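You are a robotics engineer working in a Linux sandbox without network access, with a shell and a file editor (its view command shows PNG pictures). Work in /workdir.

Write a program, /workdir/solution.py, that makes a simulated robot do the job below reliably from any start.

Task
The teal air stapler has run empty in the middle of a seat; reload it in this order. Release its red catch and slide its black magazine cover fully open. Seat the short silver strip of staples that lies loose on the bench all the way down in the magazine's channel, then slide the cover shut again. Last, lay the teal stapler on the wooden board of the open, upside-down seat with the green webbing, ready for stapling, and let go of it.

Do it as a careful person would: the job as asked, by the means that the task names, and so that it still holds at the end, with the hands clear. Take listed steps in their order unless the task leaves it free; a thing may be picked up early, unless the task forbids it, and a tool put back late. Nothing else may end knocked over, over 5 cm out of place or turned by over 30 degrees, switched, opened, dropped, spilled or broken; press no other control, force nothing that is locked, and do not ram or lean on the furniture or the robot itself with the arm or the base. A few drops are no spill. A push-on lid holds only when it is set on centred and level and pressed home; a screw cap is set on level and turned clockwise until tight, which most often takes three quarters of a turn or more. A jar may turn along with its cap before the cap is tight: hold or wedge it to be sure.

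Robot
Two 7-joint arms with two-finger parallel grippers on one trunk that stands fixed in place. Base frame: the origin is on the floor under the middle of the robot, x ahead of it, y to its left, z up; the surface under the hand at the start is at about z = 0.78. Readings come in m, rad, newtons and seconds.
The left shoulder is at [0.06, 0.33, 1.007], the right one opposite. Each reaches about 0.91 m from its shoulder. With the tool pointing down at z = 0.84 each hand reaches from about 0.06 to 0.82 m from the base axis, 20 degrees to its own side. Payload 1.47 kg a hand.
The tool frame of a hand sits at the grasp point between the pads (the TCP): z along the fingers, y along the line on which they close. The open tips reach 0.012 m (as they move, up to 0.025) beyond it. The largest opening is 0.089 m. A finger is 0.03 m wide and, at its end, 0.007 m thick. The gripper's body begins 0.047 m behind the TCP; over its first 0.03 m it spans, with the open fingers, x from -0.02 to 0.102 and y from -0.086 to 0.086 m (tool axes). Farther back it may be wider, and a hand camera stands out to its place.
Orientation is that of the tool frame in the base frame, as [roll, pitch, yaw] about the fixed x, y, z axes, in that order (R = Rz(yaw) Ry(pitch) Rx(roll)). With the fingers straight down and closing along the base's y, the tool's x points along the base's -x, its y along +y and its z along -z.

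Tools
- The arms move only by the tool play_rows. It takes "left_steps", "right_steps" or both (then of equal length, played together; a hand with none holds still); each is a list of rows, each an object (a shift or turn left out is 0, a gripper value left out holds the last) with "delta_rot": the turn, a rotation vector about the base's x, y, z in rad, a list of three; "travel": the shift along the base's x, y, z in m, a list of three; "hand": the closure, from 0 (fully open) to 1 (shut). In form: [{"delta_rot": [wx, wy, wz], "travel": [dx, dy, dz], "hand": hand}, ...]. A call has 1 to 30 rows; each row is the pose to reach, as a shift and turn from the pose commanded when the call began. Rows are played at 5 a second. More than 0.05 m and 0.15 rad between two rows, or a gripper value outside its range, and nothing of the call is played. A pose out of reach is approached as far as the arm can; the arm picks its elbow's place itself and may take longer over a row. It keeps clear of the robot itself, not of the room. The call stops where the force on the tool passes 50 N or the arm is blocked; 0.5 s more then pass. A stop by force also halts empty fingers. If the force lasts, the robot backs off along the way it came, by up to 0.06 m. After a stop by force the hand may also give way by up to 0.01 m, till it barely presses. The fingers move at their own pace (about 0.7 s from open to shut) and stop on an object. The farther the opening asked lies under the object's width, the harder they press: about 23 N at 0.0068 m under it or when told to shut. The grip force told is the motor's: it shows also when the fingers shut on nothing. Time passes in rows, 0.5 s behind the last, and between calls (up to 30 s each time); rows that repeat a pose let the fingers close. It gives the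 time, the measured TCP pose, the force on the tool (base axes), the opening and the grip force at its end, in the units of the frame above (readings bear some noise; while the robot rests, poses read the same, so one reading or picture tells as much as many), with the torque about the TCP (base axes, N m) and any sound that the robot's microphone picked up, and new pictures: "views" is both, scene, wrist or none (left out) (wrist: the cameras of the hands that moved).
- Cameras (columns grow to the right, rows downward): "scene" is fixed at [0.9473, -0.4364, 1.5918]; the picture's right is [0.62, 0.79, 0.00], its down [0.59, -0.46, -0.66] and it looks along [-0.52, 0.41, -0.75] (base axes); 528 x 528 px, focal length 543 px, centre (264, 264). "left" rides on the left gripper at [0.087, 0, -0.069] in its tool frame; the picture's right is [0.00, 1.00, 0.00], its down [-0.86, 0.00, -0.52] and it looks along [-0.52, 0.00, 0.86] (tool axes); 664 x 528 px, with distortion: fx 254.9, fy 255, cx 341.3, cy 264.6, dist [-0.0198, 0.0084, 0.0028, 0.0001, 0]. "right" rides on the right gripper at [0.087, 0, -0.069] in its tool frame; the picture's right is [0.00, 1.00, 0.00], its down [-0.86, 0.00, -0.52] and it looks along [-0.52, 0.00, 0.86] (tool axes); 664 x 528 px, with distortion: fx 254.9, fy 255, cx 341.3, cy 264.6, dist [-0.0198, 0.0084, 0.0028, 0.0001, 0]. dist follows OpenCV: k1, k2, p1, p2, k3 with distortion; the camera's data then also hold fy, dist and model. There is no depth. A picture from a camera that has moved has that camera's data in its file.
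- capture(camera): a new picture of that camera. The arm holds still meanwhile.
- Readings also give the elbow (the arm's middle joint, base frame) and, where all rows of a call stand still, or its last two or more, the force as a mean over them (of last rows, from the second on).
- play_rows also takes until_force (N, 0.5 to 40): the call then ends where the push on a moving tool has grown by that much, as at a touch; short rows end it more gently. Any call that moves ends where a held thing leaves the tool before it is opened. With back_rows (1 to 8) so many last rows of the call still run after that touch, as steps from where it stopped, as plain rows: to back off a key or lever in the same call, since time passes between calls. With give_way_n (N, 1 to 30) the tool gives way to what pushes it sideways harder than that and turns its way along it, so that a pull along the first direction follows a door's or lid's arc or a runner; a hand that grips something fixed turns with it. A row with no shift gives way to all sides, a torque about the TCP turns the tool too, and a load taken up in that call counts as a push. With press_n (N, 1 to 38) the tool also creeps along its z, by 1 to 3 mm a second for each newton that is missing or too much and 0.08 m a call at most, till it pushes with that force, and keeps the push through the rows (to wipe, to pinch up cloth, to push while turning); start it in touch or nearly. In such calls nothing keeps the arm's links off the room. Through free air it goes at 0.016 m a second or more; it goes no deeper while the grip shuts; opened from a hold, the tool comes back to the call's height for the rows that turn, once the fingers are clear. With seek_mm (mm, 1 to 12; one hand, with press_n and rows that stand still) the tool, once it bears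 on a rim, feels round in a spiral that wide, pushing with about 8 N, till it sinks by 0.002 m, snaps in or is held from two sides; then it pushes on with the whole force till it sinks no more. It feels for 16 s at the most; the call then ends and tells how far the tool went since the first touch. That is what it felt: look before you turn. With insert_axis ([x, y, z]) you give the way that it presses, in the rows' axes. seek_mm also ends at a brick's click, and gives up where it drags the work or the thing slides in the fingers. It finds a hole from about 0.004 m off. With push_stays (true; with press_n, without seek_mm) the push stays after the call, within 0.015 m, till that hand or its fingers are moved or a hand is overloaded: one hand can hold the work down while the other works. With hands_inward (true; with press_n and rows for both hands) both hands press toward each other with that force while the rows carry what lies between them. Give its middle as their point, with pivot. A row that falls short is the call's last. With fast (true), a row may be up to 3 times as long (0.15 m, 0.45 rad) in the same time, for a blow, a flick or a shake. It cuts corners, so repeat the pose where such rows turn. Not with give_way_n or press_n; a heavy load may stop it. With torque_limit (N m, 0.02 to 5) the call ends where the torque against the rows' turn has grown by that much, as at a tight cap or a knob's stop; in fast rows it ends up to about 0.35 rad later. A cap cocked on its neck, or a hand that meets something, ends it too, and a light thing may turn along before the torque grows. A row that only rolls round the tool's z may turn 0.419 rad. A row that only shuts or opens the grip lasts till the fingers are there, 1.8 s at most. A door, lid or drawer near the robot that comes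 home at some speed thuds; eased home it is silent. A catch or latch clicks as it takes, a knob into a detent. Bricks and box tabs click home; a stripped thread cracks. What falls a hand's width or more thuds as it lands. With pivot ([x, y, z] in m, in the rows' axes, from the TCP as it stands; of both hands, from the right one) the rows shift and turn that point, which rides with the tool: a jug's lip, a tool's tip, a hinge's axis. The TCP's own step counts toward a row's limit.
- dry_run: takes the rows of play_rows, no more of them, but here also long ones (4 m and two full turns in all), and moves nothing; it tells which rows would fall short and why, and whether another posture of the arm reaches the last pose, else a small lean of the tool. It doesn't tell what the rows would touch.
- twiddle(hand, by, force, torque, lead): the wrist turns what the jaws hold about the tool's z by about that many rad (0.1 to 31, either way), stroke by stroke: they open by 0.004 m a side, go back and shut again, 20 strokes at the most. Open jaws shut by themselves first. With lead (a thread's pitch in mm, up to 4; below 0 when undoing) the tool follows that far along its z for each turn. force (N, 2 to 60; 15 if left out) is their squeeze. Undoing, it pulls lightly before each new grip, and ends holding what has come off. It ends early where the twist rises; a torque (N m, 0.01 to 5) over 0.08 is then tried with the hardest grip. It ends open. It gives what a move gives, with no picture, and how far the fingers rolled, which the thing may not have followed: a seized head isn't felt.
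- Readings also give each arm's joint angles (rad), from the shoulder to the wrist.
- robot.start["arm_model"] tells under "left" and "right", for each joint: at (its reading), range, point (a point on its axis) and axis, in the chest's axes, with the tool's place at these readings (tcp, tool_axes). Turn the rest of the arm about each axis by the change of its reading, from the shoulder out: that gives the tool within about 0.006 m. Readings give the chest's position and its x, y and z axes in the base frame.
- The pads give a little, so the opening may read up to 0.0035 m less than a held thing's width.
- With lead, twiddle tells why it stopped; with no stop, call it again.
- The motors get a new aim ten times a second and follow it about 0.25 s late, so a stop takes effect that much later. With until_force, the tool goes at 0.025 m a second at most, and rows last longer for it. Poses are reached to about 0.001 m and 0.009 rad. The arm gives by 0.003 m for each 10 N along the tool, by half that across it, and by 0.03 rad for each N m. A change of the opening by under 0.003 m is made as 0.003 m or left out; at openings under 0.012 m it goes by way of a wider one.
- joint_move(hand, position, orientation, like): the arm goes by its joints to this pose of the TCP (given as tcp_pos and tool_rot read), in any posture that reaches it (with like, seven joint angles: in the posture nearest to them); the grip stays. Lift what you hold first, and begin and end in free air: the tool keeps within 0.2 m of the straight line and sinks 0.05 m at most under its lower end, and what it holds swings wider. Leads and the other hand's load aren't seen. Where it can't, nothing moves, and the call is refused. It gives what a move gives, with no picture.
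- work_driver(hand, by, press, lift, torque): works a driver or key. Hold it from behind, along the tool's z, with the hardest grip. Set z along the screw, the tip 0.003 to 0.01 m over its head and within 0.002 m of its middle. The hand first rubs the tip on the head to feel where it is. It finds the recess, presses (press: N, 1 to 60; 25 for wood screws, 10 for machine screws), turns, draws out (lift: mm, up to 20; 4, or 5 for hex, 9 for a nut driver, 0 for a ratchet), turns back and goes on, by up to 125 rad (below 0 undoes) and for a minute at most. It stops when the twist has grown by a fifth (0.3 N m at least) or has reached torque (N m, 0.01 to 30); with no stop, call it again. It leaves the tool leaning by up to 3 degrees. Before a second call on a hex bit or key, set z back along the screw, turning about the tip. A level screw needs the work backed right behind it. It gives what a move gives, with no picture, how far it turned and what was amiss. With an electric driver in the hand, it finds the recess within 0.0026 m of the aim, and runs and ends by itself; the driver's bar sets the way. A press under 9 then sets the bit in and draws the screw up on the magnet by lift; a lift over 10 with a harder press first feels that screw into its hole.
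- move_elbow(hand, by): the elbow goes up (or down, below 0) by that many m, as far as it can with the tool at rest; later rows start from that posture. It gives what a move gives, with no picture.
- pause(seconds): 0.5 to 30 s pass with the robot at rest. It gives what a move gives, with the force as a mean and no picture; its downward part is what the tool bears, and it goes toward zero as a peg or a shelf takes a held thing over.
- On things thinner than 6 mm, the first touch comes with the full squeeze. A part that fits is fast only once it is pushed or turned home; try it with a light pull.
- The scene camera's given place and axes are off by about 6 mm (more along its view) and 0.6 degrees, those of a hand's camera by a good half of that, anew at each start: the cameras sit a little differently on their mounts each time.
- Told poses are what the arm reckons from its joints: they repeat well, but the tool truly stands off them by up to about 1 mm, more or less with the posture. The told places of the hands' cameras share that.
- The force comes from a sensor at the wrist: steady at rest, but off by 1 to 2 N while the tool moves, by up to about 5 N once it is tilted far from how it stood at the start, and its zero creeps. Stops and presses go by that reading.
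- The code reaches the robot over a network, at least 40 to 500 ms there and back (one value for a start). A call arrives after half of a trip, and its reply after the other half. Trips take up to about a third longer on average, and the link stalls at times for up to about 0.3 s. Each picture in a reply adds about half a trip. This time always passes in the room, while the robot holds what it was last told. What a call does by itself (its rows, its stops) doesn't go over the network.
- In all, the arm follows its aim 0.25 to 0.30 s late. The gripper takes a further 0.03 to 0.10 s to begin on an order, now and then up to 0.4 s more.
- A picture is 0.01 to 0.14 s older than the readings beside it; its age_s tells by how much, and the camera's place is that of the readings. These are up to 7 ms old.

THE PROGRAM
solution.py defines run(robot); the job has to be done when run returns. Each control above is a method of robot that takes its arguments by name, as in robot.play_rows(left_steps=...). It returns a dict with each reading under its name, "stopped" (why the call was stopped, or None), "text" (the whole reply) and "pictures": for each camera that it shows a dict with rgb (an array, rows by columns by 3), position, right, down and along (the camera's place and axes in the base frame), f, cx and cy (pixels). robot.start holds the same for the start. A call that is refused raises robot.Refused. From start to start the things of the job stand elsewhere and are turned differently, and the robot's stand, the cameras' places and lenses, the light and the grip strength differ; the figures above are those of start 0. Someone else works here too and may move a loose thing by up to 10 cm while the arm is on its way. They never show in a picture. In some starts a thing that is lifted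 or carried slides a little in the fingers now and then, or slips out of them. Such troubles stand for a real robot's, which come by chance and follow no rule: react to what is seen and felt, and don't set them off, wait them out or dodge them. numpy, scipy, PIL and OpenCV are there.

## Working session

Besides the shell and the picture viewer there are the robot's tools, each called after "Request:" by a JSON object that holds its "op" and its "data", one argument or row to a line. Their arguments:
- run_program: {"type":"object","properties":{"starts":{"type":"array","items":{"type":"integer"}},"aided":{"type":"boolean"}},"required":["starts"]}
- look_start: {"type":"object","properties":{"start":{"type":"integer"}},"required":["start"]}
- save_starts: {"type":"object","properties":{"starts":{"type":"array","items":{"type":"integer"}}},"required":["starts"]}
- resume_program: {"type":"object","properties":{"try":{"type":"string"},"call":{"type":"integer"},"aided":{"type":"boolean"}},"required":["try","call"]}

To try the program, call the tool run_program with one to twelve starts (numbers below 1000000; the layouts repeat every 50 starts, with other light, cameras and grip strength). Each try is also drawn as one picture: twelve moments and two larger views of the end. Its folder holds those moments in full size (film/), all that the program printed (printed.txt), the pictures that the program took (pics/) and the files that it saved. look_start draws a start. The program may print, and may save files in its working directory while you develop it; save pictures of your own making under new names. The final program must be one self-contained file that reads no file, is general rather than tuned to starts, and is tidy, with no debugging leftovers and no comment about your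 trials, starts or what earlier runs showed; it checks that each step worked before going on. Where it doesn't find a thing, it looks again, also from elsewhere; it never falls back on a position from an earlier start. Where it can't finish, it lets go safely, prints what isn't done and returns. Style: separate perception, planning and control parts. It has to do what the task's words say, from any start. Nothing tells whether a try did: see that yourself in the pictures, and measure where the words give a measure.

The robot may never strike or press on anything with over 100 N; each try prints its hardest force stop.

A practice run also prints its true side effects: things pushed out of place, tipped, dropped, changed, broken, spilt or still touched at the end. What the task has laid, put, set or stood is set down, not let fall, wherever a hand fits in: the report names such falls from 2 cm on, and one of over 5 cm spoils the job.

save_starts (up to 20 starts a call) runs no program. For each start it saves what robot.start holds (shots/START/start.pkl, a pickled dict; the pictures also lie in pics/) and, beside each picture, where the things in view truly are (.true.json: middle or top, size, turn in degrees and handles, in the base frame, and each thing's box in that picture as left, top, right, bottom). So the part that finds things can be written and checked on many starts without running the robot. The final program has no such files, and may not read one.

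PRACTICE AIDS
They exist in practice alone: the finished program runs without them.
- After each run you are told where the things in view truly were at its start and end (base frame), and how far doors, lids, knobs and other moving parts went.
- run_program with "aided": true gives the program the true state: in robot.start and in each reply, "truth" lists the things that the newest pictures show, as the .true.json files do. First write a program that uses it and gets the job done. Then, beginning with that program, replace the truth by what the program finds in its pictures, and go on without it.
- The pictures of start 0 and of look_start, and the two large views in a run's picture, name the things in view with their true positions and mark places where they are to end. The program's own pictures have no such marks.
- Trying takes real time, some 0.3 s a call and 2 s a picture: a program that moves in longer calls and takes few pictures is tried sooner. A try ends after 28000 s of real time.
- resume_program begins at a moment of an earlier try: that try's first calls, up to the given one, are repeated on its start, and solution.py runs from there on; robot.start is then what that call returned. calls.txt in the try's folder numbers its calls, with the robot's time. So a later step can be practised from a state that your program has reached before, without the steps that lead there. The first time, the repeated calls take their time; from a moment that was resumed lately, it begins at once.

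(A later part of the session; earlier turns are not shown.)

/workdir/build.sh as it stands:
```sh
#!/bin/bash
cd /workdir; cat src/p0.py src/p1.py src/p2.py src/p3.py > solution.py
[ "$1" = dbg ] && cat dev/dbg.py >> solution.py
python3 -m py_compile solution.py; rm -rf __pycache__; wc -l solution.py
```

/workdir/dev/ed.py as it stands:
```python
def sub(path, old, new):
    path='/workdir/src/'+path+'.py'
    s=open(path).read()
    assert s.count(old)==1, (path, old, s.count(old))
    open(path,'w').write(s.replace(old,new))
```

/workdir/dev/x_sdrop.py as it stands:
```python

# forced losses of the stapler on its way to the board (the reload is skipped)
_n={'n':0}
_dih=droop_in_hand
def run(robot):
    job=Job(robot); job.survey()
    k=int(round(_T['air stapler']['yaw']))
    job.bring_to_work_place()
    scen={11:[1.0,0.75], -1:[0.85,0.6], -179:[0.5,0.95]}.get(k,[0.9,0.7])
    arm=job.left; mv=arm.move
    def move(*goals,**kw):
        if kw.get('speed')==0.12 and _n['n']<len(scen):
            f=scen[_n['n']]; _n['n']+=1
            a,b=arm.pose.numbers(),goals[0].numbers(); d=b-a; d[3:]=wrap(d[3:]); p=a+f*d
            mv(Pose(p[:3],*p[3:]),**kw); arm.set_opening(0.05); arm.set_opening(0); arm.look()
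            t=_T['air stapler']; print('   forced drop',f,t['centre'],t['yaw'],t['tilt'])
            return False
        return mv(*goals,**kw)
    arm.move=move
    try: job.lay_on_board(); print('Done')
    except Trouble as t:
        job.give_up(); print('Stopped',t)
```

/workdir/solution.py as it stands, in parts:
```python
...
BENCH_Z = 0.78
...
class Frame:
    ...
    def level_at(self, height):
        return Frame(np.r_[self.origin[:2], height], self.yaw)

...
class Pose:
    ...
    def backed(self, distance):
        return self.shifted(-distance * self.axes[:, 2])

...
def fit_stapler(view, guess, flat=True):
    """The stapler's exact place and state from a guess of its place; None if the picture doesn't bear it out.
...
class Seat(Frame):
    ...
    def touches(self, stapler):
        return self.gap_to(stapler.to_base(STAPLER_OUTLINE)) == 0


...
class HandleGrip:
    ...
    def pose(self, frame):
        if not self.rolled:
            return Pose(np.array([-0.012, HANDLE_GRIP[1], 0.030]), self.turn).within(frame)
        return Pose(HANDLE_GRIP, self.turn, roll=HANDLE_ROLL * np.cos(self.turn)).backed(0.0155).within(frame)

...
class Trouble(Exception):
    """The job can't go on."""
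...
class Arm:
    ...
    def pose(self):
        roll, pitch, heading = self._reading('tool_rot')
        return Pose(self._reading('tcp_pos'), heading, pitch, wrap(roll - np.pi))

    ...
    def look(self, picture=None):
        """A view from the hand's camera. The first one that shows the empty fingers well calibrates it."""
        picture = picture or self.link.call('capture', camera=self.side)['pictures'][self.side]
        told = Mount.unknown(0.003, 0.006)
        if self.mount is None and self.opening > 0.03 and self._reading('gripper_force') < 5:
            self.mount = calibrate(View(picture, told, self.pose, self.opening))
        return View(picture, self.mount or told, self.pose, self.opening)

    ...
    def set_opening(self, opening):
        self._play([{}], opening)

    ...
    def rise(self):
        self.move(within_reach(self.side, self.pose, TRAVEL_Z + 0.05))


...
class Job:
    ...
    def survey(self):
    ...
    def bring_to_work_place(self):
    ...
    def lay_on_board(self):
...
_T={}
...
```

View /workdir/runs/029_start0/film.png

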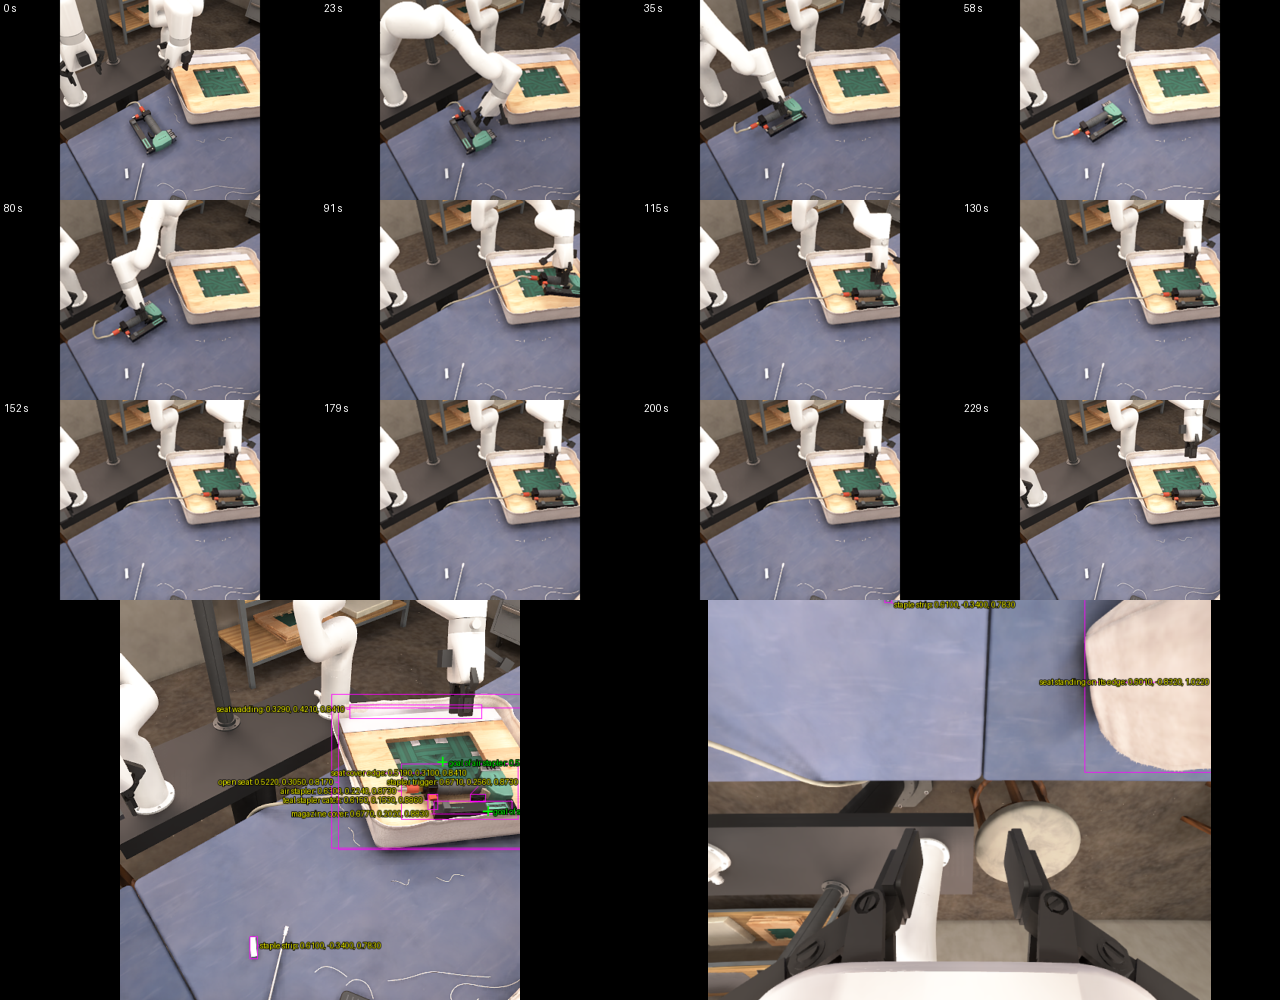

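```bash
cd /workdir && python3 dev/tr.py 029_start3 70 160 | cut -c1-250
```

```text
== 029_start3
  70.9 lift_stapler_to play l [0.747, 0.3329, 0.9664] h-120 w0.0 g23 F [-0.2, 0.4, 0.2]
  72.6 set_stapler_down play l [0.7252, 0.3455, 1.0094] h-120 w0.0 g23 F [0.2, 0.0, 0.2]
  73.4 set_stapler_down play l [0.7253, 0.3455, 1.0104] h-120 w0.0 g23 F [0.1, 0.1, 0.0]
  74.8 set_stapler_down play l [0.7254, 0.3455, 1.0106] h-120 w88.8 g0 F [0.3, 0.3, 0.1]
  82.0 inspect play l [0.6758, 0.3237, 0.9973] h38 w88.8 g0 F [-0.1, 0.0, 0.0]
  83.8 inspect play l [0.6666, 0.3188, 0.996] h66 w88.8 g0 F [0.0, 0.1, 0.0]
      stapler True [0.7547 0.2747 0.849 ] -115.3 cover 0.2 catch 0.2 ([79, 52, 17, 20], [87, 54, 22, 30]) ('TRUE', [0.755, 0.277, 0.873], -115.0, 0, 0.0004, -0.0)
  84.8 take_stapler play l [0.6694, 0.3236, 0.995] h65 w47.3 g0 F [-0.3, 0.1, 0.3]
      stapler True [0.7545 0.2747 0.849 ] -115.4 cover 0.1 catch None ([80, 52, 15, 18], [88, 54, 20, 30]) ('TRUE', [0.755, 0.277, 0.873], -115.0, 0, 0.0004, -0.0)
  86.2 take_stapler play l [0.7163, 0.3371, 0.9365] h64 w47.3 g0 F [0.0, 0.2, 0.5]
      stapler True [0.7538 0.2754 0.8494] -115.1 cover 0.2 catch None ([77, 55, 7, 15], [90, 63, 15, 36]) ('TRUE', [0.755, 0.277, 0.873], -115.0, 0, 0.0004, -0.0)
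  88.2 take_stapler play l [0.7229, 0.3351, 0.9232] h65 w47.3 g0 F [-0.3, 0.2, -0.1]
  90.6 take_stapler play l [0.743, 0.3249, 0.8849] h65 w47.3 g0 F [0.0, 0.4, 0.1]
  91.6 take_stapler play l [0.7434, 0.3248, 0.8858] h65 w36.0 g28 F [-1.2, -1.3, 1.7]
  94.2 lift_stapler_to play l [0.7431, 0.325, 0.9247] h65 w36.0 g28 F [-0.2, 0.0, -9.1]
  95.5 lift_stapler_to play l [0.7437, 0.325, 0.9662] h65 w36.0 g28 F [-0.7, -0.6, -9.4]
      droop_in_hand ((-16.0), 1)
  96.6 lift_stapler_to play l [0.7467, 0.3297, 0.9674] h61 w36.0 g28 F [-0.5, 0.0, -10.1]
  98.4 lift_stapler_to play l [0.7472, 0.3303, 0.9653] h61 w49.6 g0 F [-0.1, 0.0, 0.0]
 100.8 lift_stapler_to play l [0.7471, 0.3305, 0.9666] h61 w0.0 g20 F [-0.2, -0.1, -0.1]
 102.3 set_stapler_down play l [0.724, 0.3433, 1.0094] h61 w0.0 g20 F [-0.2, 0.2, 0.5]
 103.2 set_stapler_down play l [0.7244, 0.3432, 1.0109] h61 w0.0 g20 F [-0.2, 0.0, -0.1]
 104.6 set_stapler_down play l [0.7244, 0.3433, 1.0112] h61 w88.8 g0 F [-0.2, 0.2, -0.2]
 106.6 inspect play l [0.6678, 0.3247, 0.9952] h63 w88.8 g0 F [-0.2, -0.1, -0.3]
      stapler True [0.7527 0.2749 0.849 ] -117.3 cover 0.2 catch 0.9 ([80, 52, 20, 20], [88, 54, 22, 30]) ('TRUE', [0.753, 0.277, 0.873], -117.0, 0, 0.0004, 0.0009)
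 107.6 take_stapler play l [0.6689, 0.3259, 0.9963] h63 w47.3 g0 F [-0.2, 0.1, -0.4]
      stapler True [0.7525 0.2749 0.8489] -117.4 cover 0.1 catch 0.7 ([80, 52, 17, 18], [89, 54, 22, 28]) ('TRUE', [0.753, 0.277, 0.873], -117.0, 0, 0.0004, 0.0009)
 109.2 take_stapler play l [0.7164, 0.3394, 0.9345] h62 w47.3 g0 F [-0.2, 0.2, -0.2]
      stapler False [0.7525 0.2749 0.8489] -117.4 cover 0.1 catch 0.7 ([80, 52, 17, 18], [89, 54, 22, 28]) ('TRUE', [0.753, 0.277, 0.873], -117.0, 0, 0.0004, 0.0009)
 111.1 take_stapler play l [0.716, 0.3396, 1.0105] h62 w47.3 g0 F [-0.1, 0.1, -0.4]
 113.0 inspect play l [0.6677, 0.3254, 0.9959] h63 w47.3 g0 F [-0.5, 0.2, -0.1]
      stapler True [0.7528 0.2748 0.849 ] -117.3 cover 0.1 catch 0.7 ([79, 52, 19, 20], [88, 54, 22, 30]) ('TRUE', [0.753, 0.277, 0.873], -117.0, 0, 0.0004, 0.0009)
 114.0 take_stapler play l [0.669, 0.326, 0.9943] h63 w47.3 g0 F [-0.2, 0.0, -0.2]
      stapler True [0.7526 0.2748 0.849 ] -117.3 cover 0.1 catch 0.9 ([80, 52, 18, 20], [88, 54, 20, 30]) ('TRUE', [0.753, 0.277, 0.873], -117.0, 0, 0.0004, 0.0009)
 115.4 take_stapler play l [0.717, 0.3395, 0.9368] h62 w47.3 g0 F [0.0, 0.1, 0.3]
      stapler False [0.7526 0.2748 0.849 ] -117.3 cover 0.1 catch 0.9 ([80, 52, 18, 20], [88, 54, 20, 30]) ('TRUE', [0.753, 0.277, 0.873], -117.0, 0, 0.0004, 0.0009)
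 117.4 take_stapler play l [0.7161, 0.3404, 1.0095] h62 w47.3 g0 F [-0.1, 0.2, -0.2]
 119.3 inspect play l [0.6679, 0.3246, 0.9958] h63 w47.3 g0 F [-0.2, -0.3, 0.0]
      stapler True [0.7527 0.2748 0.8492] -117.3 cover 0.1 catch 1.0 ([80, 52, 17, 20], [88, 54, 21, 30]) ('TRUE', [0.753, 0.277, 0.873], -117.0, 0, 0.0004, 0.0009)
 120.3 take_stapler play l [0.669, 0.326, 0.9954] h63 w47.3 g0 F [0.0, -0.2, -0.2]
      stapler True [0.7527 0.2746 0.8492] -117.3 cover 0.2 catch 1.1 ([79, 52, 18, 19], [88, 54, 20, 30]) ('TRUE', [0.753, 0.277, 0.873], -117.0, 0, 0.0004, 0.0009)
 121.8 take_stapler play l [0.7169, 0.3398, 0.9352] h63 w47.3 g0 F [0.1, 0.1, 0.0]
      stapler False [0.7527 0.2746 0.8492] -117.3 cover 0.2 catch 1.1 ([79, 52, 18, 19], [88, 54, 20, 30]) ('TRUE', [0.753, 0.277, 0.873], -117.0, 0, 0.0004, 0.0009)
 124.0 take_stapler play l [0.7164, 0.3392, 1.0111] h63 w47.3 g0 F [-0.2, 0.0, 0.4]
 126.0 inspect play l [0.667, 0.3257, 0.9953] h63 w47.3 g0 F [0.1, 0.0, 0.0]
      stapler True [0.7528 0.2749 0.8492] -117.3 cover 0.1 catch 1.0 ([80, 52, 16, 20], [88, 54, 21, 30]) ('TRUE', [0.753, 0.277, 0.873], -117.0, 0, 0.0004, 0.0009)
 127.0 take_stapler play l [0.6693, 0.3265, 0.9948] h63 w47.3 g0 F [0.1, 0.0, -0.3]
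      stapler True [0.7527 0.2749 0.8489] -117.3 cover 0.1 catch None ([81, 52, 17, 18], [88, 54, 21, 28]) ('TRUE', [0.753, 0.277, 0.873], -117.0, 0, 0.0004, 0.0009)
 128.5 take_stapler play l [0.717, 0.3394, 0.9357] h62 w47.3 g0 F [-0.4, 0.4, -0.1]
      stapler True [0.7523 0.2756 0.8501] -117.1 cover 0.2 catch None ([77, 55, 7, 13], [91, 63, 9, 36]) ('TRUE', [0.753, 0.277, 0.873], -117.0, 0, 0.0004, 0.0009)
 129.9 take_stapler play l [0.7231, 0.3363, 0.9252] h63 w47.3 g0 F [-0.1, 0.1, 0.2]
 130.7 take_stapler play l [0.723, 0.3365, 0.924] h63 w47.3 g0 F [0.0, 0.2, -0.1]
 133.5 take_stapler play l [0.7434, 0.3252, 0.8846] h63 w47.3 g0 F [0.2, -0.2, -0.3]
 135.1 take_stapler play l [0.7434, 0.3248, 0.8851] h63 w36.0 g28 F [-0.4, -0.1, -0.5]
 137.7 lift_stapler_to play l [0.7433, 0.3249, 0.9246] h63 w36.0 g28 F [-0.3, -0.3, -9.3]
 138.9 lift_stapler_to play l [0.7444, 0.3251, 0.9664] h63 w36.0 g28 F [-1.0, -0.6, -10.3]
      droop_in_hand ((-16.0), 1)
 140.6 lift_stapler_to play l [0.7477, 0.3332, 0.9659] h60 w36.0 g28 F [-0.7, -0.3, -9.6]
 142.8 set_stapler_down play l [0.7476, 0.3321, 0.9277] h60 w36.0 g28 F [-0.4, -0.2, -9.2]
 147.1 set_stapler_down play l [0.7484, 0.3334, 0.8855] h60 w36.0 g27 F [1.5, 0.2, -4.7] TOUCH
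 149.3 let_go_of_stapler play l [0.7473, 0.3332, 0.8848] h60 w46.4 g0 F [0.0, 0.2, -0.4]
 150.9 let_go_of_stapler play l [0.7281, 0.345, 0.9227] h60 w46.8 g0 F [-0.1, 0.2, -0.4]
 152.1 let_go_of_stapler play l [0.6932, 0.3646, 0.9913] h60 w46.4 g0 F [-0.1, 0.0, -0.7]
 153.5 inspect play l [0.6739, 0.3351, 0.9998] h60 w46.4 g0 F [-0.1, 0.3, -0.1]
      stapler True [0.7546 0.2829 0.849 ] -120.9 cover 0.2 catch 1.0 ([80, 52, 18, 19], [88, 54, 21, 30]) ('TRUE', [0.755, 0.285, 0.873], -120.0, 0, 0.0004, 0.0009)
 157.5 park play l [0.4199, 0.4005, 1.0599] h0 w46.8 g0 F [0.1, -0.2, -0.1]
```

```bash
cd /workdir && python3 dev/tr.py 029_start6 70 160 -q | cut -c1-200; python3 dev/tr.py 029_start15 75 140 | cut -c1-220
```

```text
== 029_start6
  71.2 lift_stapler_to play l [0.6643, 0.2586, 0.9661] h-116 w49.6 g0 F [0.0, -0.1, -0.4] q [0.2, 0.2, -0.1, 2.0, 0.4, 0.5, -2.3]
  72.4 lift_stapler_to play l [0.6643, 0.2585, 0.9661] h-116 w0.0 g23 F [0.2, -0.1, -0.3] q [0.2, 0.2, -0.1, 2.0, 0.4, 0.5, -2.3]
  74.7 set_stapler_down play l [0.6419, 0.2681, 1.0097] h-116 w0.0 g22 F [0.0, 0.0, -0.3] q [0.2, 0.1, -0.1, 2.0, 0.4, 0.6, -2.2]
  75.5 set_stapler_down play l [0.642, 0.2681, 1.0097] h-116 w0.0 g23 F [0.0, -0.1, -0.5] q [0.2, 0.1, -0.1, 2.0, 0.4, 0.6, -2.2]
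  77.3 set_stapler_down play l [0.642, 0.2681, 1.0097] h-116 w88.8 g0 F [0.0, -0.1, -0.2] q [0.2, 0.1, -0.1, 2.0, 0.4, 0.6, -2.2]
  84.4 inspect play l [0.5855, 0.2456, 0.9989] h47 w88.8 g0 F [0.1, 0.2, -0.4] q [0.4, -0.0, -0.3, 2.1, 0.3, 0.8, 0.7]
  86.2 inspect play l [0.5761, 0.2408, 0.9969] h74 w88.8 g0 F [0.3, -0.1, 0.4] q [0.3, -0.2, -0.2, 2.3, 0.1, 0.4, 1.4]
      stapler True [0.6691 0.2104 0.8485] -105.5 cover 0.3 catch -0.3 ([79, 51, 22, 18], [86, 53, 22, 28]) ('TRUE', [0.668, 0.213, 0.873], -105.0, 0, 0.0005, 0.0)
  87.7 take_stapler play l [0.575, 0.2428, 0.9941] h74 w47.3 g0 F [0.2, -0.1, -0.3] q [0.4, -0.2, -0.2, 2.4, 0.1, 0.4, 1.4]
      stapler True [0.6693 0.2101 0.8488] -105.6 cover 0.3 catch None ([79, 51, 19, 18], [86, 53, 20, 28]) ('TRUE', [0.668, 0.213, 0.873], -105.0, 0, 0.0005, 0.0)
  89.0 take_stapler play l [0.6221, 0.2665, 0.9362] h74 w47.3 g0 F [0.6, 0.0, -0.3] q [0.3, 0.1, -0.2, 2.3, 0.4, 0.3, 1.1]
      stapler True [0.6682 0.2102 0.8489] -105.5 cover 0.4 catch None ([76, 53, 11, 14], [89, 60, 11, 36]) ('TRUE', [0.668, 0.213, 0.873], -105.0, 0, 0.0005, 0.0)
  90.4 take_stapler play l [0.6273, 0.2627, 0.9229] h74 w47.3 g0 F [0.0, 0.0, -0.4] q [0.3, 0.1, -0.2, 2.2, 0.4, 0.3, 1.1]
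  91.2 take_stapler play l [0.6266, 0.2632, 0.9231] h74 w47.3 g0 F [0.0, 0.2, -0.1] q [0.4, 0.1, -0.2, 2.2, 0.4, 0.3, 1.1]
  92.0 take_stapler play l [0.628, 0.2637, 0.9232] h74 w47.3 g0 F [0.0, 0.1, -0.1] q [0.3, 0.1, -0.2, 2.2, 0.4, 0.3, 1.1]
  94.4 take_stapler play l [0.6498, 0.2573, 0.8853] h74 w47.3 g0 F [0.2, 0.1, -0.2] q [0.3, 0.3, -0.2, 2.2, 0.5, 0.2, 1.0]
  95.9 take_stapler play l [0.6496, 0.2572, 0.8854] h74 w35.9 g28 F [0.3, 0.1, -0.1] q [0.3, 0.3, -0.2, 2.2, 0.5, 0.2, 1.0]
  97.7 lift_stapler_to play l [0.6496, 0.2569, 0.9244] h74 w35.9 g28 F [-0.3, -0.5, -9.2] q [0.4, 0.2, -0.2, 2.1, 0.4, 0.3, 1.1]
  99.7 lift_stapler_to play l [0.6501, 0.2564, 0.9663] h74 w35.9 g28 F [-0.3, -0.4, -9.9] q [0.4, 0.1, -0.3, 2.1, 0.3, 0.4, 1.2]
      droop_in_hand ((-16.0), 0)
 101.1 lift_stapler_to play l [0.6781, 0.2996, 0.9668] h66 w35.9 g28 F [-0.1, -0.1, -9.8] q [0.2, 0.2, -0.2, 2.0, 0.5, 0.5, 0.8]
 102.9 lift_stapler_to play l [0.6776, 0.3005, 0.9656] h66 w49.6 g0 F [0.1, -0.1, 0.1] q [0.2, 0.2, -0.2, 2.0, 0.5, 0.5, 0.8]  ['heard: thud']
 104.1 lift_stapler_to play l [0.6776, 0.3005, 0.9659] h66 w0.0 g23 F [0.3, 0.0, -0.1] q [0.2, 0.2, -0.2, 2.0, 0.5, 0.5, 0.8]
 106.4 set_stapler_down play l [0.6544, 0.3101, 1.01] h66 w0.0 g22 F [0.4, -0.1, -0.3] q [0.2, 0.1, -0.3, 2.0, 0.4, 0.6, 0.8]
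 107.2 set_stapler_down play l [0.6543, 0.31, 1.0099] h66 w0.0 g22 F [0.4, 0.0, -0.1] q [0.2, 0.1, -0.3, 2.0, 0.4, 0.6, 0.8]
 108.6 set_stapler_down play l [0.6543, 0.31, 1.0099] h66 w88.8 g0 F [0.3, -0.1, -0.2] q [0.2, 0.1, -0.3, 2.0, 0.4, 0.6, 0.8]
 110.6 inspect play l [0.5972, 0.2803, 0.9956] h70 w88.8 g0 F [0.1, 0.2, 0.1] q [0.3, -0.1, -0.2, 2.3, 0.3, 0.5, 1.0]
      stapler True [0.6874 0.2414 0.8487] -110.5 cover 0.2 catch -0.0 ([81, 51, 18, 18], [86, 53, 22, 28]) ('TRUE', [0.686, 0.244, 0.873], -110.0, 0, 0.0004, -0.0)
 112.1 take_stapler play l [0.598, 0.2817, 0.9961] h70 w47.3 g0 F [0.0, 0.0, -0.1] q [0.3, -0.1, -0.2, 2.3, 0.3, 0.5, 1.0]
      stapler True [0.6873 0.2415 0.8489] -110.5 cover 0.3 catch -0.2 ([79, 50, 21, 18], [85, 52, 22, 28]) ('TRUE', [0.686, 0.244, 0.873], -110.0, 0, 0.0004, -0.0)
 113.5 take_stapler play l [0.6449, 0.3016, 0.9352] h69 w47.3 g0 F [0.1, 0.1, 0.3] q [0.3, 0.2, -0.2, 2.1, 0.6, 0.4, 0.8]
      stapler True [0.6866 0.2412 0.849 ] -110.3 cover 0.3 catch None ([76, 53, 9, 15], [89, 60, 9, 36]) ('TRUE', [0.686, 0.244, 0.873], -110.0, 0, 0.0004, -0.0)
 114.8 take_stapler play l [0.6501, 0.2972, 0.9242] h69 w47.3 g0 F [0.2, 0.0, -0.1] q [0.3, 0.2, -0.2, 2.1, 0.6, 0.4, 0.8]
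 115.6 take_stapler play l [0.6504, 0.2983, 0.9229] h70 w47.3 g0 F [0.1, -0.1, -0.2] q [0.3, 0.2, -0.2, 2.1, 0.6, 0.4, 0.8]
 116.4 take_stapler play l [0.6505, 0.2966, 0.9238] h70 w47.3 g0 F [0.2, 0.0, -0.1] q [0.3, 0.2, -0.2, 2.1, 0.6, 0.4, 0.8]
 119.0 take_stapler play l [0.6723, 0.2893, 0.8846] h69 w47.3 g0 F [0.3, 0.0, -0.1] q [0.2, 0.3, -0.2, 2.1, 0.7, 0.3, 0.7]
 120.5 take_stapler play l [0.6723, 0.2894, 0.8847] h70 w35.9 g28 F [0.1, -0.2, 0.2] q [0.2, 0.3, -0.2, 2.1, 0.7, 0.3, 0.7]
 122.3 lift_stapler_to play l [0.6717, 0.2898, 0.9238] h70 w35.9 g28 F [0.6, -0.2, -9.2] q [0.3, 0.3, -0.2, 2.0, 0.6, 0.4, 0.8]
 124.3 lift_stapler_to play l [0.6729, 0.2894, 0.9668] h70 w35.9 g28 F [-0.7, -0.4, -9.9] q [0.3, 0.2, -0.3, 2.0, 0.4, 0.5, 0.9]
      droop_in_hand ((-16.0), 1)
 125.8 lift_stapler_to play l [0.6968, 0.3268, 0.967] h60 w35.9 g28 F [-0.4, -0.6, -9.8] q [0.2, 0.3, -0.2, 1.8, 0.6, 0.7, 0.6]
 127.2 set_stapler_down play l [0.6969, 0.3276, 0.9267] h60 w35.9 g28 F [0.0, -0.1, -8.9] q [0.2, 0.4, -0.3, 1.9, 0.7, 0.6, 0.5]
 131.5 set_stapler_down play l [0.6972, 0.3276, 0.8847] h59 w35.9 g28 F [0.0, -0.2, -5.2] q [0.1, 0.4, -0.2, 1.9, 0.8, 0.5, 0.4] TOUCH
 133.7 let_go_of_stapler play l [0.6969, 0.328, 0.8838] h59 w46.4 g0 F [0.1, 0.0, -0.1] q [0.2, 0.4, -0.2, 1.9, 0.8, 0.5, 0.4]
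 135.1 let_go_of_stapler play l [0.6762, 0.3384, 0.9221] h59 w46.4 g0 F [0.0, 0.0, -0.1] q [0.2, 0.3, -0.2, 2.0, 0.7, 0.6, 0.4]
 136.4 let_go_of_stapler play l [0.6418, 0.3594, 0.9915] h59 w46.4 g0 F [0.2, 0.0, 0.0] q [0.2, 0.1, -0.3, 2.0, 0.6, 0.7, 0.5]
 137.8 inspect play l [0.6236, 0.3286, 0.9991] h60 w46.4 g0 F [0.2, 0.1, 0.2] q [0.2, 0.0, -0.3, 2.1, 0.5, 0.7, 0.6]
      stapler True [0.7029 0.2775 0.8485] -121.0 cover 0.3 catch -0.2 ([82, 52, 21, 20], [87, 53, 22, 30]) ('TRUE', [0.702, 0.281, 0.873], -121.0, 0, 0.0004, 0.0)
 141.8 park play l [0.42, 0.4002, 1.0605] h-0 w46.4 g0 F [0.3, 0.0, -0.5] q [0.1, -0.4, -0.3, 2.1, -0.1, 1.4, -0.1]

== 029_start15
  76.2 lift_stapler_to play l [0.591, 0.0925, 0.9653] h-105 w49.5 g0 F [0.1, -0.1, 0.5]
  77.4 lift_stapler_to play l [0.5911, 0.0925, 0.9655] h-105 w0.0 g22 F [-0.1, -0.1, 0.1]
  79.2 set_stapler_down play l [0.5662, 0.0996, 1.0091] h-105 w0.0 g21 F [-0.3, -0.1, 0.3]
  80.0 set_stapler_down play l [0.5662, 0.0998, 1.0099] h-105 w0.0 g21 F [-0.2, -0.2, 0.4]
  81.7 set_stapler_down play l [0.5662, 0.0999, 1.01] h-105 w88.8 g0 F [-0.1, 0.2, 0.2]
  85.5 views_around play l [0.4999, 0.2194, 1.1002] h-90 w88.8 g0 F [0.1, -0.2, -0.1]
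  88.0 views_around play l [0.5501, 0.0499, 1.0992] h-90 w88.8 g0 F [-0.1, 0.1, 0.5]
  94.9 inspect play l [0.5693, -0.0255, 1.0043] h77 w88.8 g0 F [-0.1, 0.0, 0.1]
      stapler True [0.63   0.0012 0.8262] -103.2 cover 0.3 catch -0.1 ([47, 39, 22, 18], [54, 46, 22, 26]) ('TRUE', [0.639, -0.008, 0.846], -103.0, 38, 0.0005, -0.0)
  96.5 take_stapler play l [0.5678, -0.0249, 1.0042] h76 w46.5 g0 F [-0.1, 0.0, 0.5]
      stapler True [0.6297 0.0012 0.8261] -103.2 cover 0.4 catch None ([47, 40, 14, 9], [54, 48, 14, 13]) ('TRUE', [0.639, -0.008, 0.846], -103.0, 38, 0.0005, -0.0)
  98.7 take_stapler play l [0.6164, 0.0018, 0.9416] h77 w46.5 g0 F [0.2, 0.0, 0.2]
      stapler True [0.6297 0.0011 0.8271] -103.1 cover 0.5 catch None ([73, 52, 0, 17], [86, 60, 0, 36]) ('TRUE', [0.639, -0.008, 0.846], -103.0, 38, 0.0005, -0.0)
 101.0 take_stapler play l [0.6223, 0.0044, 0.9257] h77 w46.5 g0 F [-0.1, 0.1, -0.1]
 101.8 take_stapler play l [0.6235, 0.0037, 0.9271] h77 w46.5 g0 F [0.1, -0.2, -0.1]
 102.7 take_stapler play l [0.6225, 0.0031, 0.9265] h77 w46.5 g0 F [0.1, 0.1, 0.1]
 105.1 take_stapler play l [0.6264, 0.0215, 0.8857] h77 w46.5 g0 F [-0.1, 0.3, 0.1]
 106.7 take_stapler play l [0.6266, 0.0214, 0.8858] h77 w36.0 g28 F [0.6, -0.1, 0.5]
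 108.5 lift_stapler_to play l [0.6267, 0.0215, 0.9249] h76 w36.0 g28 F [-0.6, 0.0, -9.1]
 111.6 lift_stapler_to play l [0.6098, 0.0468, 0.967] h77 w36.0 g28 F [-0.7, 0.0, -9.2]
      droop_in_hand ((-16.0), 8)
 114.7 lift_stapler_to play l [0.6951, 0.3135, 0.9668] h61 w36.0 g28 F [-0.6, -1.5, -8.6]
 116.6 lift_stapler_to play l [0.6949, 0.3155, 0.9664] h61 w49.5 g0 F [-0.2, 0.0, 0.2]
 117.8 lift_stapler_to play l [0.6948, 0.3166, 0.9659] h61 w0.0 g22 F [-0.1, 0.3, 0.4]
 119.5 set_stapler_down play l [0.6727, 0.3284, 1.0091] h61 w0.0 g23 F [-0.4, 0.0, 0.0]
 120.3 set_stapler_down play l [0.6728, 0.3282, 1.0101] h61 w0.0 g23 F [-0.3, -0.2, 0.0]
 121.8 set_stapler_down play l [0.6728, 0.3282, 1.0102] h61 w88.8 g0 F [0.0, -0.1, 0.2]
 123.7 inspect play l [0.6251, 0.3116, 0.9966] h59 w88.8 g0 F [-0.1, 0.4, 0.1]
      stapler True [0.7069 0.2565 0.8495] -121.2 cover 0.1 catch 0.2 ([80, 50, 22, 19], [86, 52, 22, 28]) ('TRUE', [0.706, 0.257, 0.873], -121.0, 0, 0.0003, 0.0)
 125.2 take_stapler play l [0.6276, 0.3127, 0.9967] h59 w47.2 g0 F [0.0, 0.1, -0.1]
      stapler True [0.7068 0.2566 0.8493] -121.2 cover 0.2 catch None ([83, 51, 20, 19], [88, 53, 20, 28]) ('TRUE', [0.706, 0.257, 0.873], -121.0, 0, 0.0003, 0.0)
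 126.7 take_stapler play l [0.6756, 0.3233, 0.9367] h59 w47.2 g0 F [-0.1, -0.3, 0.3]
      stapler False [0.7068 0.2566 0.8493] -121.2 cover 0.2 catch None ([83, 51, 20, 19], [88, 53, 20, 28]) ('TRUE', [0.706, 0.257, 0.873], -121.0, 0, 0.0003, 0.0)
 128.7 take_stapler play l [0.6749, 0.3238, 1.0096] h59 w47.2 g0 F [-0.3, 0.1, 0.1]
 131.4 inspect play l [0.6264, 0.3122, 0.9969] h59 w47.2 g0 F [0.0, 0.0, -0.2]
      stapler True [0.7068 0.2566 0.8492] -121.2 cover 0.1 catch None ([78, 51, 18, 18], [86, 53, 20, 28]) ('TRUE', [0.706, 0.257, 0.873], -121.0, 0, 0.0003, 0.0)
 132.5 take_stapler play l [0.6264, 0.312, 0.9968] h59 w47.2 g0 F [-0.5, 0.4, 0.2]
      stapler True [0.7069 0.2563 0.8495] -121.2 cover 0.1 catch None ([83, 52, 17, 19], [88, 54, 19, 28]) ('TRUE', [0.706, 0.257, 0.873], -121.0, 0, 0.0003, 0.0)
 134.0 take_stapler play l [0.6756, 0.3226, 0.9356] h59 w47.2 g0 F [-0.3, 0.2, 0.1]
      stapler False [0.7069 0.2563 0.8495] -121.2 cover 0.1 catch None ([83, 52, 17, 19], [88, 54, 19, 28]) ('TRUE', [0.706, 0.257, 0.873], -121.0, 0, 0.0003, 0.0)
 135.8 take_stapler play l [0.6755, 0.3221, 1.0103] h59 w47.2 g0 F [-0.8, 0.4, 0.0]
 137.7 inspect play l [0.6256, 0.3124, 0.9964] h59 w47.2 g0 F [-0.1, 0.1, -0.1]
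      stapler True [0.7071 0.2565 0.8497] -121.2 cover 0.1 catch None ([80, 51, 18, 19], [86, 53, 18, 28]) ('TRUE', [0.706, 0.257, 0.873], -121.0, 0, 0.0003, 0.0)
 138.7 take_stapler play l [0.6272, 0.313, 0.9966] h59 w47.2 g0 F [-0.2, 0.5, 0.0]
      stapler True [0.707  0.2566 0.8495] -121.2 cover 0.1 catch None ([82, 51, 19, 19], [87, 53, 19, 28]) ('TRUE', [0.706, 0.257, 0.873], -121.0, 0, 0.0003, 0.0)
```

```bash
cd /workdir && python3 dev/tr.py 029_start3 55 71 | cut -c1-250; cd dev && python3 - <<'EOF'
from ed import sub
sub('p1', """    if seat.touches(guess):
        return fit_stapler(view, guess, flat=False)
    return fit_stapler(view, guess.level_at(BENCH_Z))
""", """    if seat.touches(guess):
        return fit_stapler(view, guess, flat=False) or fit_stapler(view, guess)
    return fit_stapler(view, guess.level_at(BENCH_Z))
""")
EOF
cd /workdir; cat > dev/x_sdrop2.py <<'EOF'

def run(robot):
    job=Job(robot); job.survey()
    job.bring_to_work_place()
    arm=job.left; mv=arm.move
    def move(*goals,**kw):
        if kw.get('speed')==0.12:
            mv(*goals,**kw); arm.look(); t=_T['air stapler']; print('   held',t['centre'],t['yaw'],t['tilt'])
            arm.set_opening(0.05); arm.move(arm.pose.backed(0.05)); arm.rise(); arm.look()
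            t=_T['air stapler']; print('   forced drop',t['centre'],t['yaw'],t['tilt'])
            raise Trouble('x')
        return mv(*goals,**kw)
    arm.move=move
    try: job.lay_on_board(); print('Done')
    except Trouble as t:
        pass
EOF
./build.sh dbg && cat dev/x_sdrop2.py >> solution.py
```

```text
== 029_start3
  56.2 take_stapler play l [0.4488, -0.1399, 0.8165] h-91 w46.4 g0 F [-0.3, 0.2, 0.0]
  57.7 take_stapler play l [0.4499, -0.1397, 0.8176] h-91 w36.0 g27 F [2.2, 0.8, 2.8]
  59.6 lift_stapler_to play l [0.4488, -0.1396, 0.8557] h-91 w36.0 g28 F [-0.6, 0.2, -9.4]
  61.8 lift_stapler_to play l [0.5099, -0.1407, 0.9667] h-91 w36.0 g27 F [-0.3, -0.2, -9.3]
      droop_in_hand ((4.000000000000001), 0)
  67.9 lift_stapler_to play l [0.7474, 0.332, 0.9673] h-120 w36.0 g27 F [-0.7, -0.5, -9.5]
  69.7 lift_stapler_to play l [0.7473, 0.3322, 0.9666] h-120 w50.4 g0 F [0.1, -0.3, 0.5]  ['heard: thud']
  70.9 lift_stapler_to play l [0.747, 0.3329, 0.9664] h-120 w0.0 g23 F [-0.2, 0.4, 0.2]
1484 solution.py
```

Request:
{"op": "run_program", "data": {
  "starts": [3,6,0],
  "aided": true
}}

```text
start 3: the program ran to its end; ended at 75 s after 40 calls; force stops 0; side effects: none; picture: runs/030_start3/film.png
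truly, at the start (base frame, m): magazine cover middle [0.62, -0.077, 0.813], slid to 0.0 (shut 0.0, open 0.095); staple strip middle [0.71, -0.34, 0.783], turned -28.0 degrees; teal stapler magazine top [0.568, -0.087, 0.797], turned 11.0 degrees; air stapler middle [0.639, -0.125, 0.803], turned 11.0 degrees; board of the open seat top [0.624, 0.308, 0.85], turned -121.0 degrees; loose thread middle [0.519, 0.045, 0.781]; loose thread middle [0.628, 0.0, 0.781]; seat cover edge middle [0.619, 0.31, 0.841], its own corners [[0.555, 0.628, 0.882], [0.301, 0.213, 0.882], [0.69, 0.012, 0.885], [0.919, 0.388, 0.886]], 36% lying open; stapler trigger middle [0.587, -0.119, 0.803], turned to -0.0 degrees (shut 0.0, open 17.0); open seat middle [0.622, 0.305, 0.817], turned -121.0 degrees; seat wadding middle [0.429, 0.421, 0.841], its own corners [[0.505, 0.57, 0.852], [0.331, 0.3, 0.854], [0.331, 0.243, 0.829], [0.543, 0.589, 0.829]], 86% lying open; teal stapler catch middle [0.7, -0.086, 0.816], slid to -0.0 (shut 0.0, open 0.01)
truly, at the end (base frame, m): magazine cover middle [0.797, 0.267, 0.883], slid to 0.0002 (shut 0.0, open 0.095); staple strip middle [0.71, -0.34, 0.783], turned -28.0 degrees; teal stapler magazine top [0.821, 0.314, 0.867], turned -117.0 degrees; air stapler middle [0.747, 0.282, 0.873], turned -117.0 degrees; board of the open seat top [0.624, 0.308, 0.85], turned -121.0 degrees; stapler trigger middle [0.784, 0.319, 0.873], turned to -0.0 degrees (shut 0.0, open 17.0); teal stapler catch middle [0.741, 0.21, 0.886], slid to 0.0 (shut 0.0, open 0.01); seat cover edge middle [0.621, 0.313, 0.84], its own corners [[0.555, 0.628, 0.882], [0.299, 0.214, 0.881], [0.692, 0.016, 0.885], [0.919, 0.388, 0.886]], 38% lying open; open seat middle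 [0.622, 0.305, 0.817], turned -121.0 degrees; seat wadding middle [0.429, 0.421, 0.841], its own corners [[0.505, 0.57, 0.852], [0.331, 0.3, 0.854], [0.331, 0.243, 0.829], [0.543, 0.589, 0.829]], 86% lying open; upholstery needle middle [0.953, 0.57, 0.781], turned -64.0 degrees; loose thread middle [1.055, 0.172, 0.781]
truly, parts that move: magazine cover slides from 0 (shut) to 95 (open) mm: 0 at the start, 0 to 0.2 on the way, 0.2 at the end; stapler trigger turns from 0 (shut) to 17 (open) degrees: -0 at the start, -0 to -0 on the way, -0 at the end; teal stapler catch slides from 0 (shut) to 10 (open) mm: -0 at the start, -0 to -0 on the way, 0 at the end
   held [0.753, 0.281, 0.953] -120.0 1
   forced drop [0.747, 0.282, 0.873] -117.0 0

start 6: the program ran to its end; ended at 91 s after 58 calls; force stops 0; side effects: none; picture: runs/030_start6/film.png
truly, at the start (base frame, m): magazine cover middle [0.599, -0.11, 0.813], slid to 0.0 (shut 0.0, open 0.095); staple strip middle [0.66, -0.34, 0.783], turned -28.0 degrees; teal stapler magazine top [0.546, -0.108, 0.797], turned -1.0 degrees; air stapler middle [0.607, -0.161, 0.803], turned -1.0 degrees; board of the open seat top [0.574, 0.308, 0.85], turned -121.0 degrees; loose thread middle [0.469, 0.045, 0.781]; stapler trigger middle [0.558, -0.144, 0.803], turned to -0.0 degrees (shut 0.0, open 17.0); seat cover edge middle [0.569, 0.31, 0.841], its own corners [[0.505, 0.628, 0.882], [0.251, 0.213, 0.882], [0.64, 0.012, 0.885], [0.869, 0.388, 0.886]], 36% lying open; loose thread middle [0.578, 0.0, 0.781]; open seat middle [0.572, 0.305, 0.817], turned -121.0 degrees; air hose middle [0.473, -0.27, 0.694]; teal stapler catch middle [0.674, -0.135, 0.816], slid to -0.0 (shut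 0.0, open 0.01); seat wadding middle [0.379, 0.421, 0.841], its own corners [[0.455, 0.57, 0.852], [0.281, 0.3, 0.854], [0.281, 0.243, 0.829], [0.493, 0.589, 0.829]], 86% lying open; loose thread middle [0.789, -0.247, 0.781]
truly, at the end (base frame, m): magazine cover middle [0.754, 0.255, 0.883], slid to 0.0005 (shut 0.0, open 0.095); staple strip middle [0.66, -0.34, 0.783], turned -28.0 degrees; teal stapler magazine top [0.777, 0.303, 0.867], turned -116.0 degrees; air stapler middle [0.704, 0.27, 0.873], turned -116.0 degrees; board of the open seat top [0.574, 0.308, 0.85], turned -121.0 degrees; stapler trigger middle [0.74, 0.307, 0.873], turned to -0.0 degrees (shut 0.0, open 17.0); teal stapler catch middle [0.699, 0.198, 0.886], slid to -0.0 (shut 0.0, open 0.01); seat cover edge middle [0.571, 0.313, 0.84], its own corners [[0.505, 0.628, 0.882], [0.249, 0.214, 0.881], [0.642, 0.016, 0.885], [0.869, 0.388, 0.886]], 38% lying open; open seat middle [0.572, 0.305, 0.817], turned -121.0 degrees; seat wadding middle [0.379, 0.421, 0.841], its own corners [[0.455, 0.57, 0.852], [0.281, 0.3, 0.854], [0.281, 0.243, 0.829], [0.493, 0.589, 0.829]], 87% lying open; upholstery needle middle [0.903, 0.57, 0.781], turned -64.0 degrees; loose thread middle [1.005, 0.172, 0.781]
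truly, parts that move: magazine cover slides from 0 (shut) to 95 (open) mm: 0 at the start, 0 to 0.5 on the way, 0.5 at the end; stapler trigger turns from 0 (shut) to 17 (open) degrees: -0 at the start, -0 to -0 on the way, -0 at the end; teal stapler catch slides from 0 (shut) to 10 (open) mm: -0 at the start, -0 to -0 on the way, -0 at the end
The stapler slipped out of the hand.
   held [0.703, 0.28, 0.951] -123.0 5
   forced drop [0.704, 0.27, 0.873] -116.0 0

start 0: the program ran to its end; ended at 99 s after 44 calls; force stops 0; side effects: stapler was dropped, not set down; picture: runs/030_start0/film.png
truly, at the start (base frame, m): magazine cover middle [0.494, -0.198, 0.813], slid to 0.0 (shut 0.0, open 0.095); staple strip middle [0.61, -0.34, 0.783], turned -28.0 degrees; teal stapler magazine top [0.546, -0.205, 0.797], turned 173.0 degrees; air stapler middle [0.491, -0.146, 0.803], turned 173.0 degrees; board of the open seat top [0.524, 0.308, 0.85], turned -121.0 degrees; loose thread middle [0.419, 0.045, 0.781]; loose thread middle [0.528, 0.0, 0.781]; teal stapler catch middle [0.421, -0.164, 0.816], slid to -0.0 (shut 0.0, open 0.01); stapler trigger middle [0.538, -0.168, 0.803], turned to -0.0 degrees (shut 0.0, open 17.0); seat cover edge middle [0.519, 0.31, 0.841], its own corners [[0.455, 0.628, 0.882], [0.201, 0.213, 0.882], [0.59, 0.012, 0.885], [0.819, 0.388, 0.886]], 36% lying open; open seat middle [0.522, 0.305, 0.817], turned -121.0 degrees; seat wadding middle [0.329, 0.421, 0.841], its own corners [[0.405, 0.57, 0.852], [0.231, 0.3, 0.854], [0.231, 0.243, 0.829], [0.443, 0.589, 0.829]], 86% lying open
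truly, at the end (base frame, m): magazine cover middle [0.703, 0.249, 0.883], slid to 0.0001 (shut 0.0, open 0.095); staple strip middle [0.61, -0.34, 0.783], turned -28.0 degrees; teal stapler magazine top [0.733, 0.293, 0.867], turned -125.0 degrees; air stapler middle [0.656, 0.271, 0.873], turned -125.0 degrees; board of the open seat top [0.524, 0.308, 0.85], turned -121.0 degrees; stapler trigger middle [0.697, 0.303, 0.873], turned to -0.0 degrees (shut 0.0, open 17.0); teal stapler catch middle [0.64, 0.201, 0.886], slid to 0.0003 (shut 0.0, open 0.01); seat cover edge middle [0.518, 0.309, 0.84], its own corners [[0.455, 0.628, 0.882], [0.207, 0.212, 0.883], [0.58, 0.017, 0.882], [0.819, 0.388, 0.886]], 42% lying open; open seat middle [0.522, 0.305, 0.817], turned -121.0 degrees; seat wadding middle [0.329, 0.421, 0.841], its own corners [[0.405, 0.57, 0.852], [0.231, 0.3, 0.854], [0.231, 0.243, 0.829], [0.443, 0.589, 0.829]], 86% lying open; upholstery needle middle [0.853, 0.57, 0.781], turned -64.0 degrees; flat screwdriver middle [0.717, -0.374, 0.791], turned 132.0 degrees; loose thread middle [0.955, 0.172, 0.781]; seat standing on its edge middle [0.601, -0.832, 1.022], turned -57.0 degrees; air hose middle [0.384, -0.134, 0.713]
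truly, parts that move: magazine cover slides from 0 (shut) to 95 (open) mm: 0 at the start, 0 to 0.1 on the way, 0.1 at the end; teal stapler catch slides from 0 (shut) to 10 (open) mm: -0 at the start, -0 to 0.3 on the way, 0.3 at the end; stapler trigger turns from 0 (shut) to 17 (open) degrees: -0 at the start, -0 to -0 on the way, -0 at the end
   held [0.651, 0.28, 0.958] -127.0 11
   forced drop [0.656, 0.271, 0.873] -125.0 0
```

```bash
cd /workdir && sed -i 's/scen={11:\[1.0,0.75\], -1:\[0.85,0.6\], -179:\[0.5,0.95\]}.get(k,\[0.9,0.7\])/scen={11:[0.62,0.3], -1:[0.4,0.7], -179:[0.7,0.95]}.get(k,[0.55,0.8])/' dev/x_sdrop.py && ./build.sh dbg && cat dev/x_sdrop.py >> solution.py
```

```text
1484 solution.py
```

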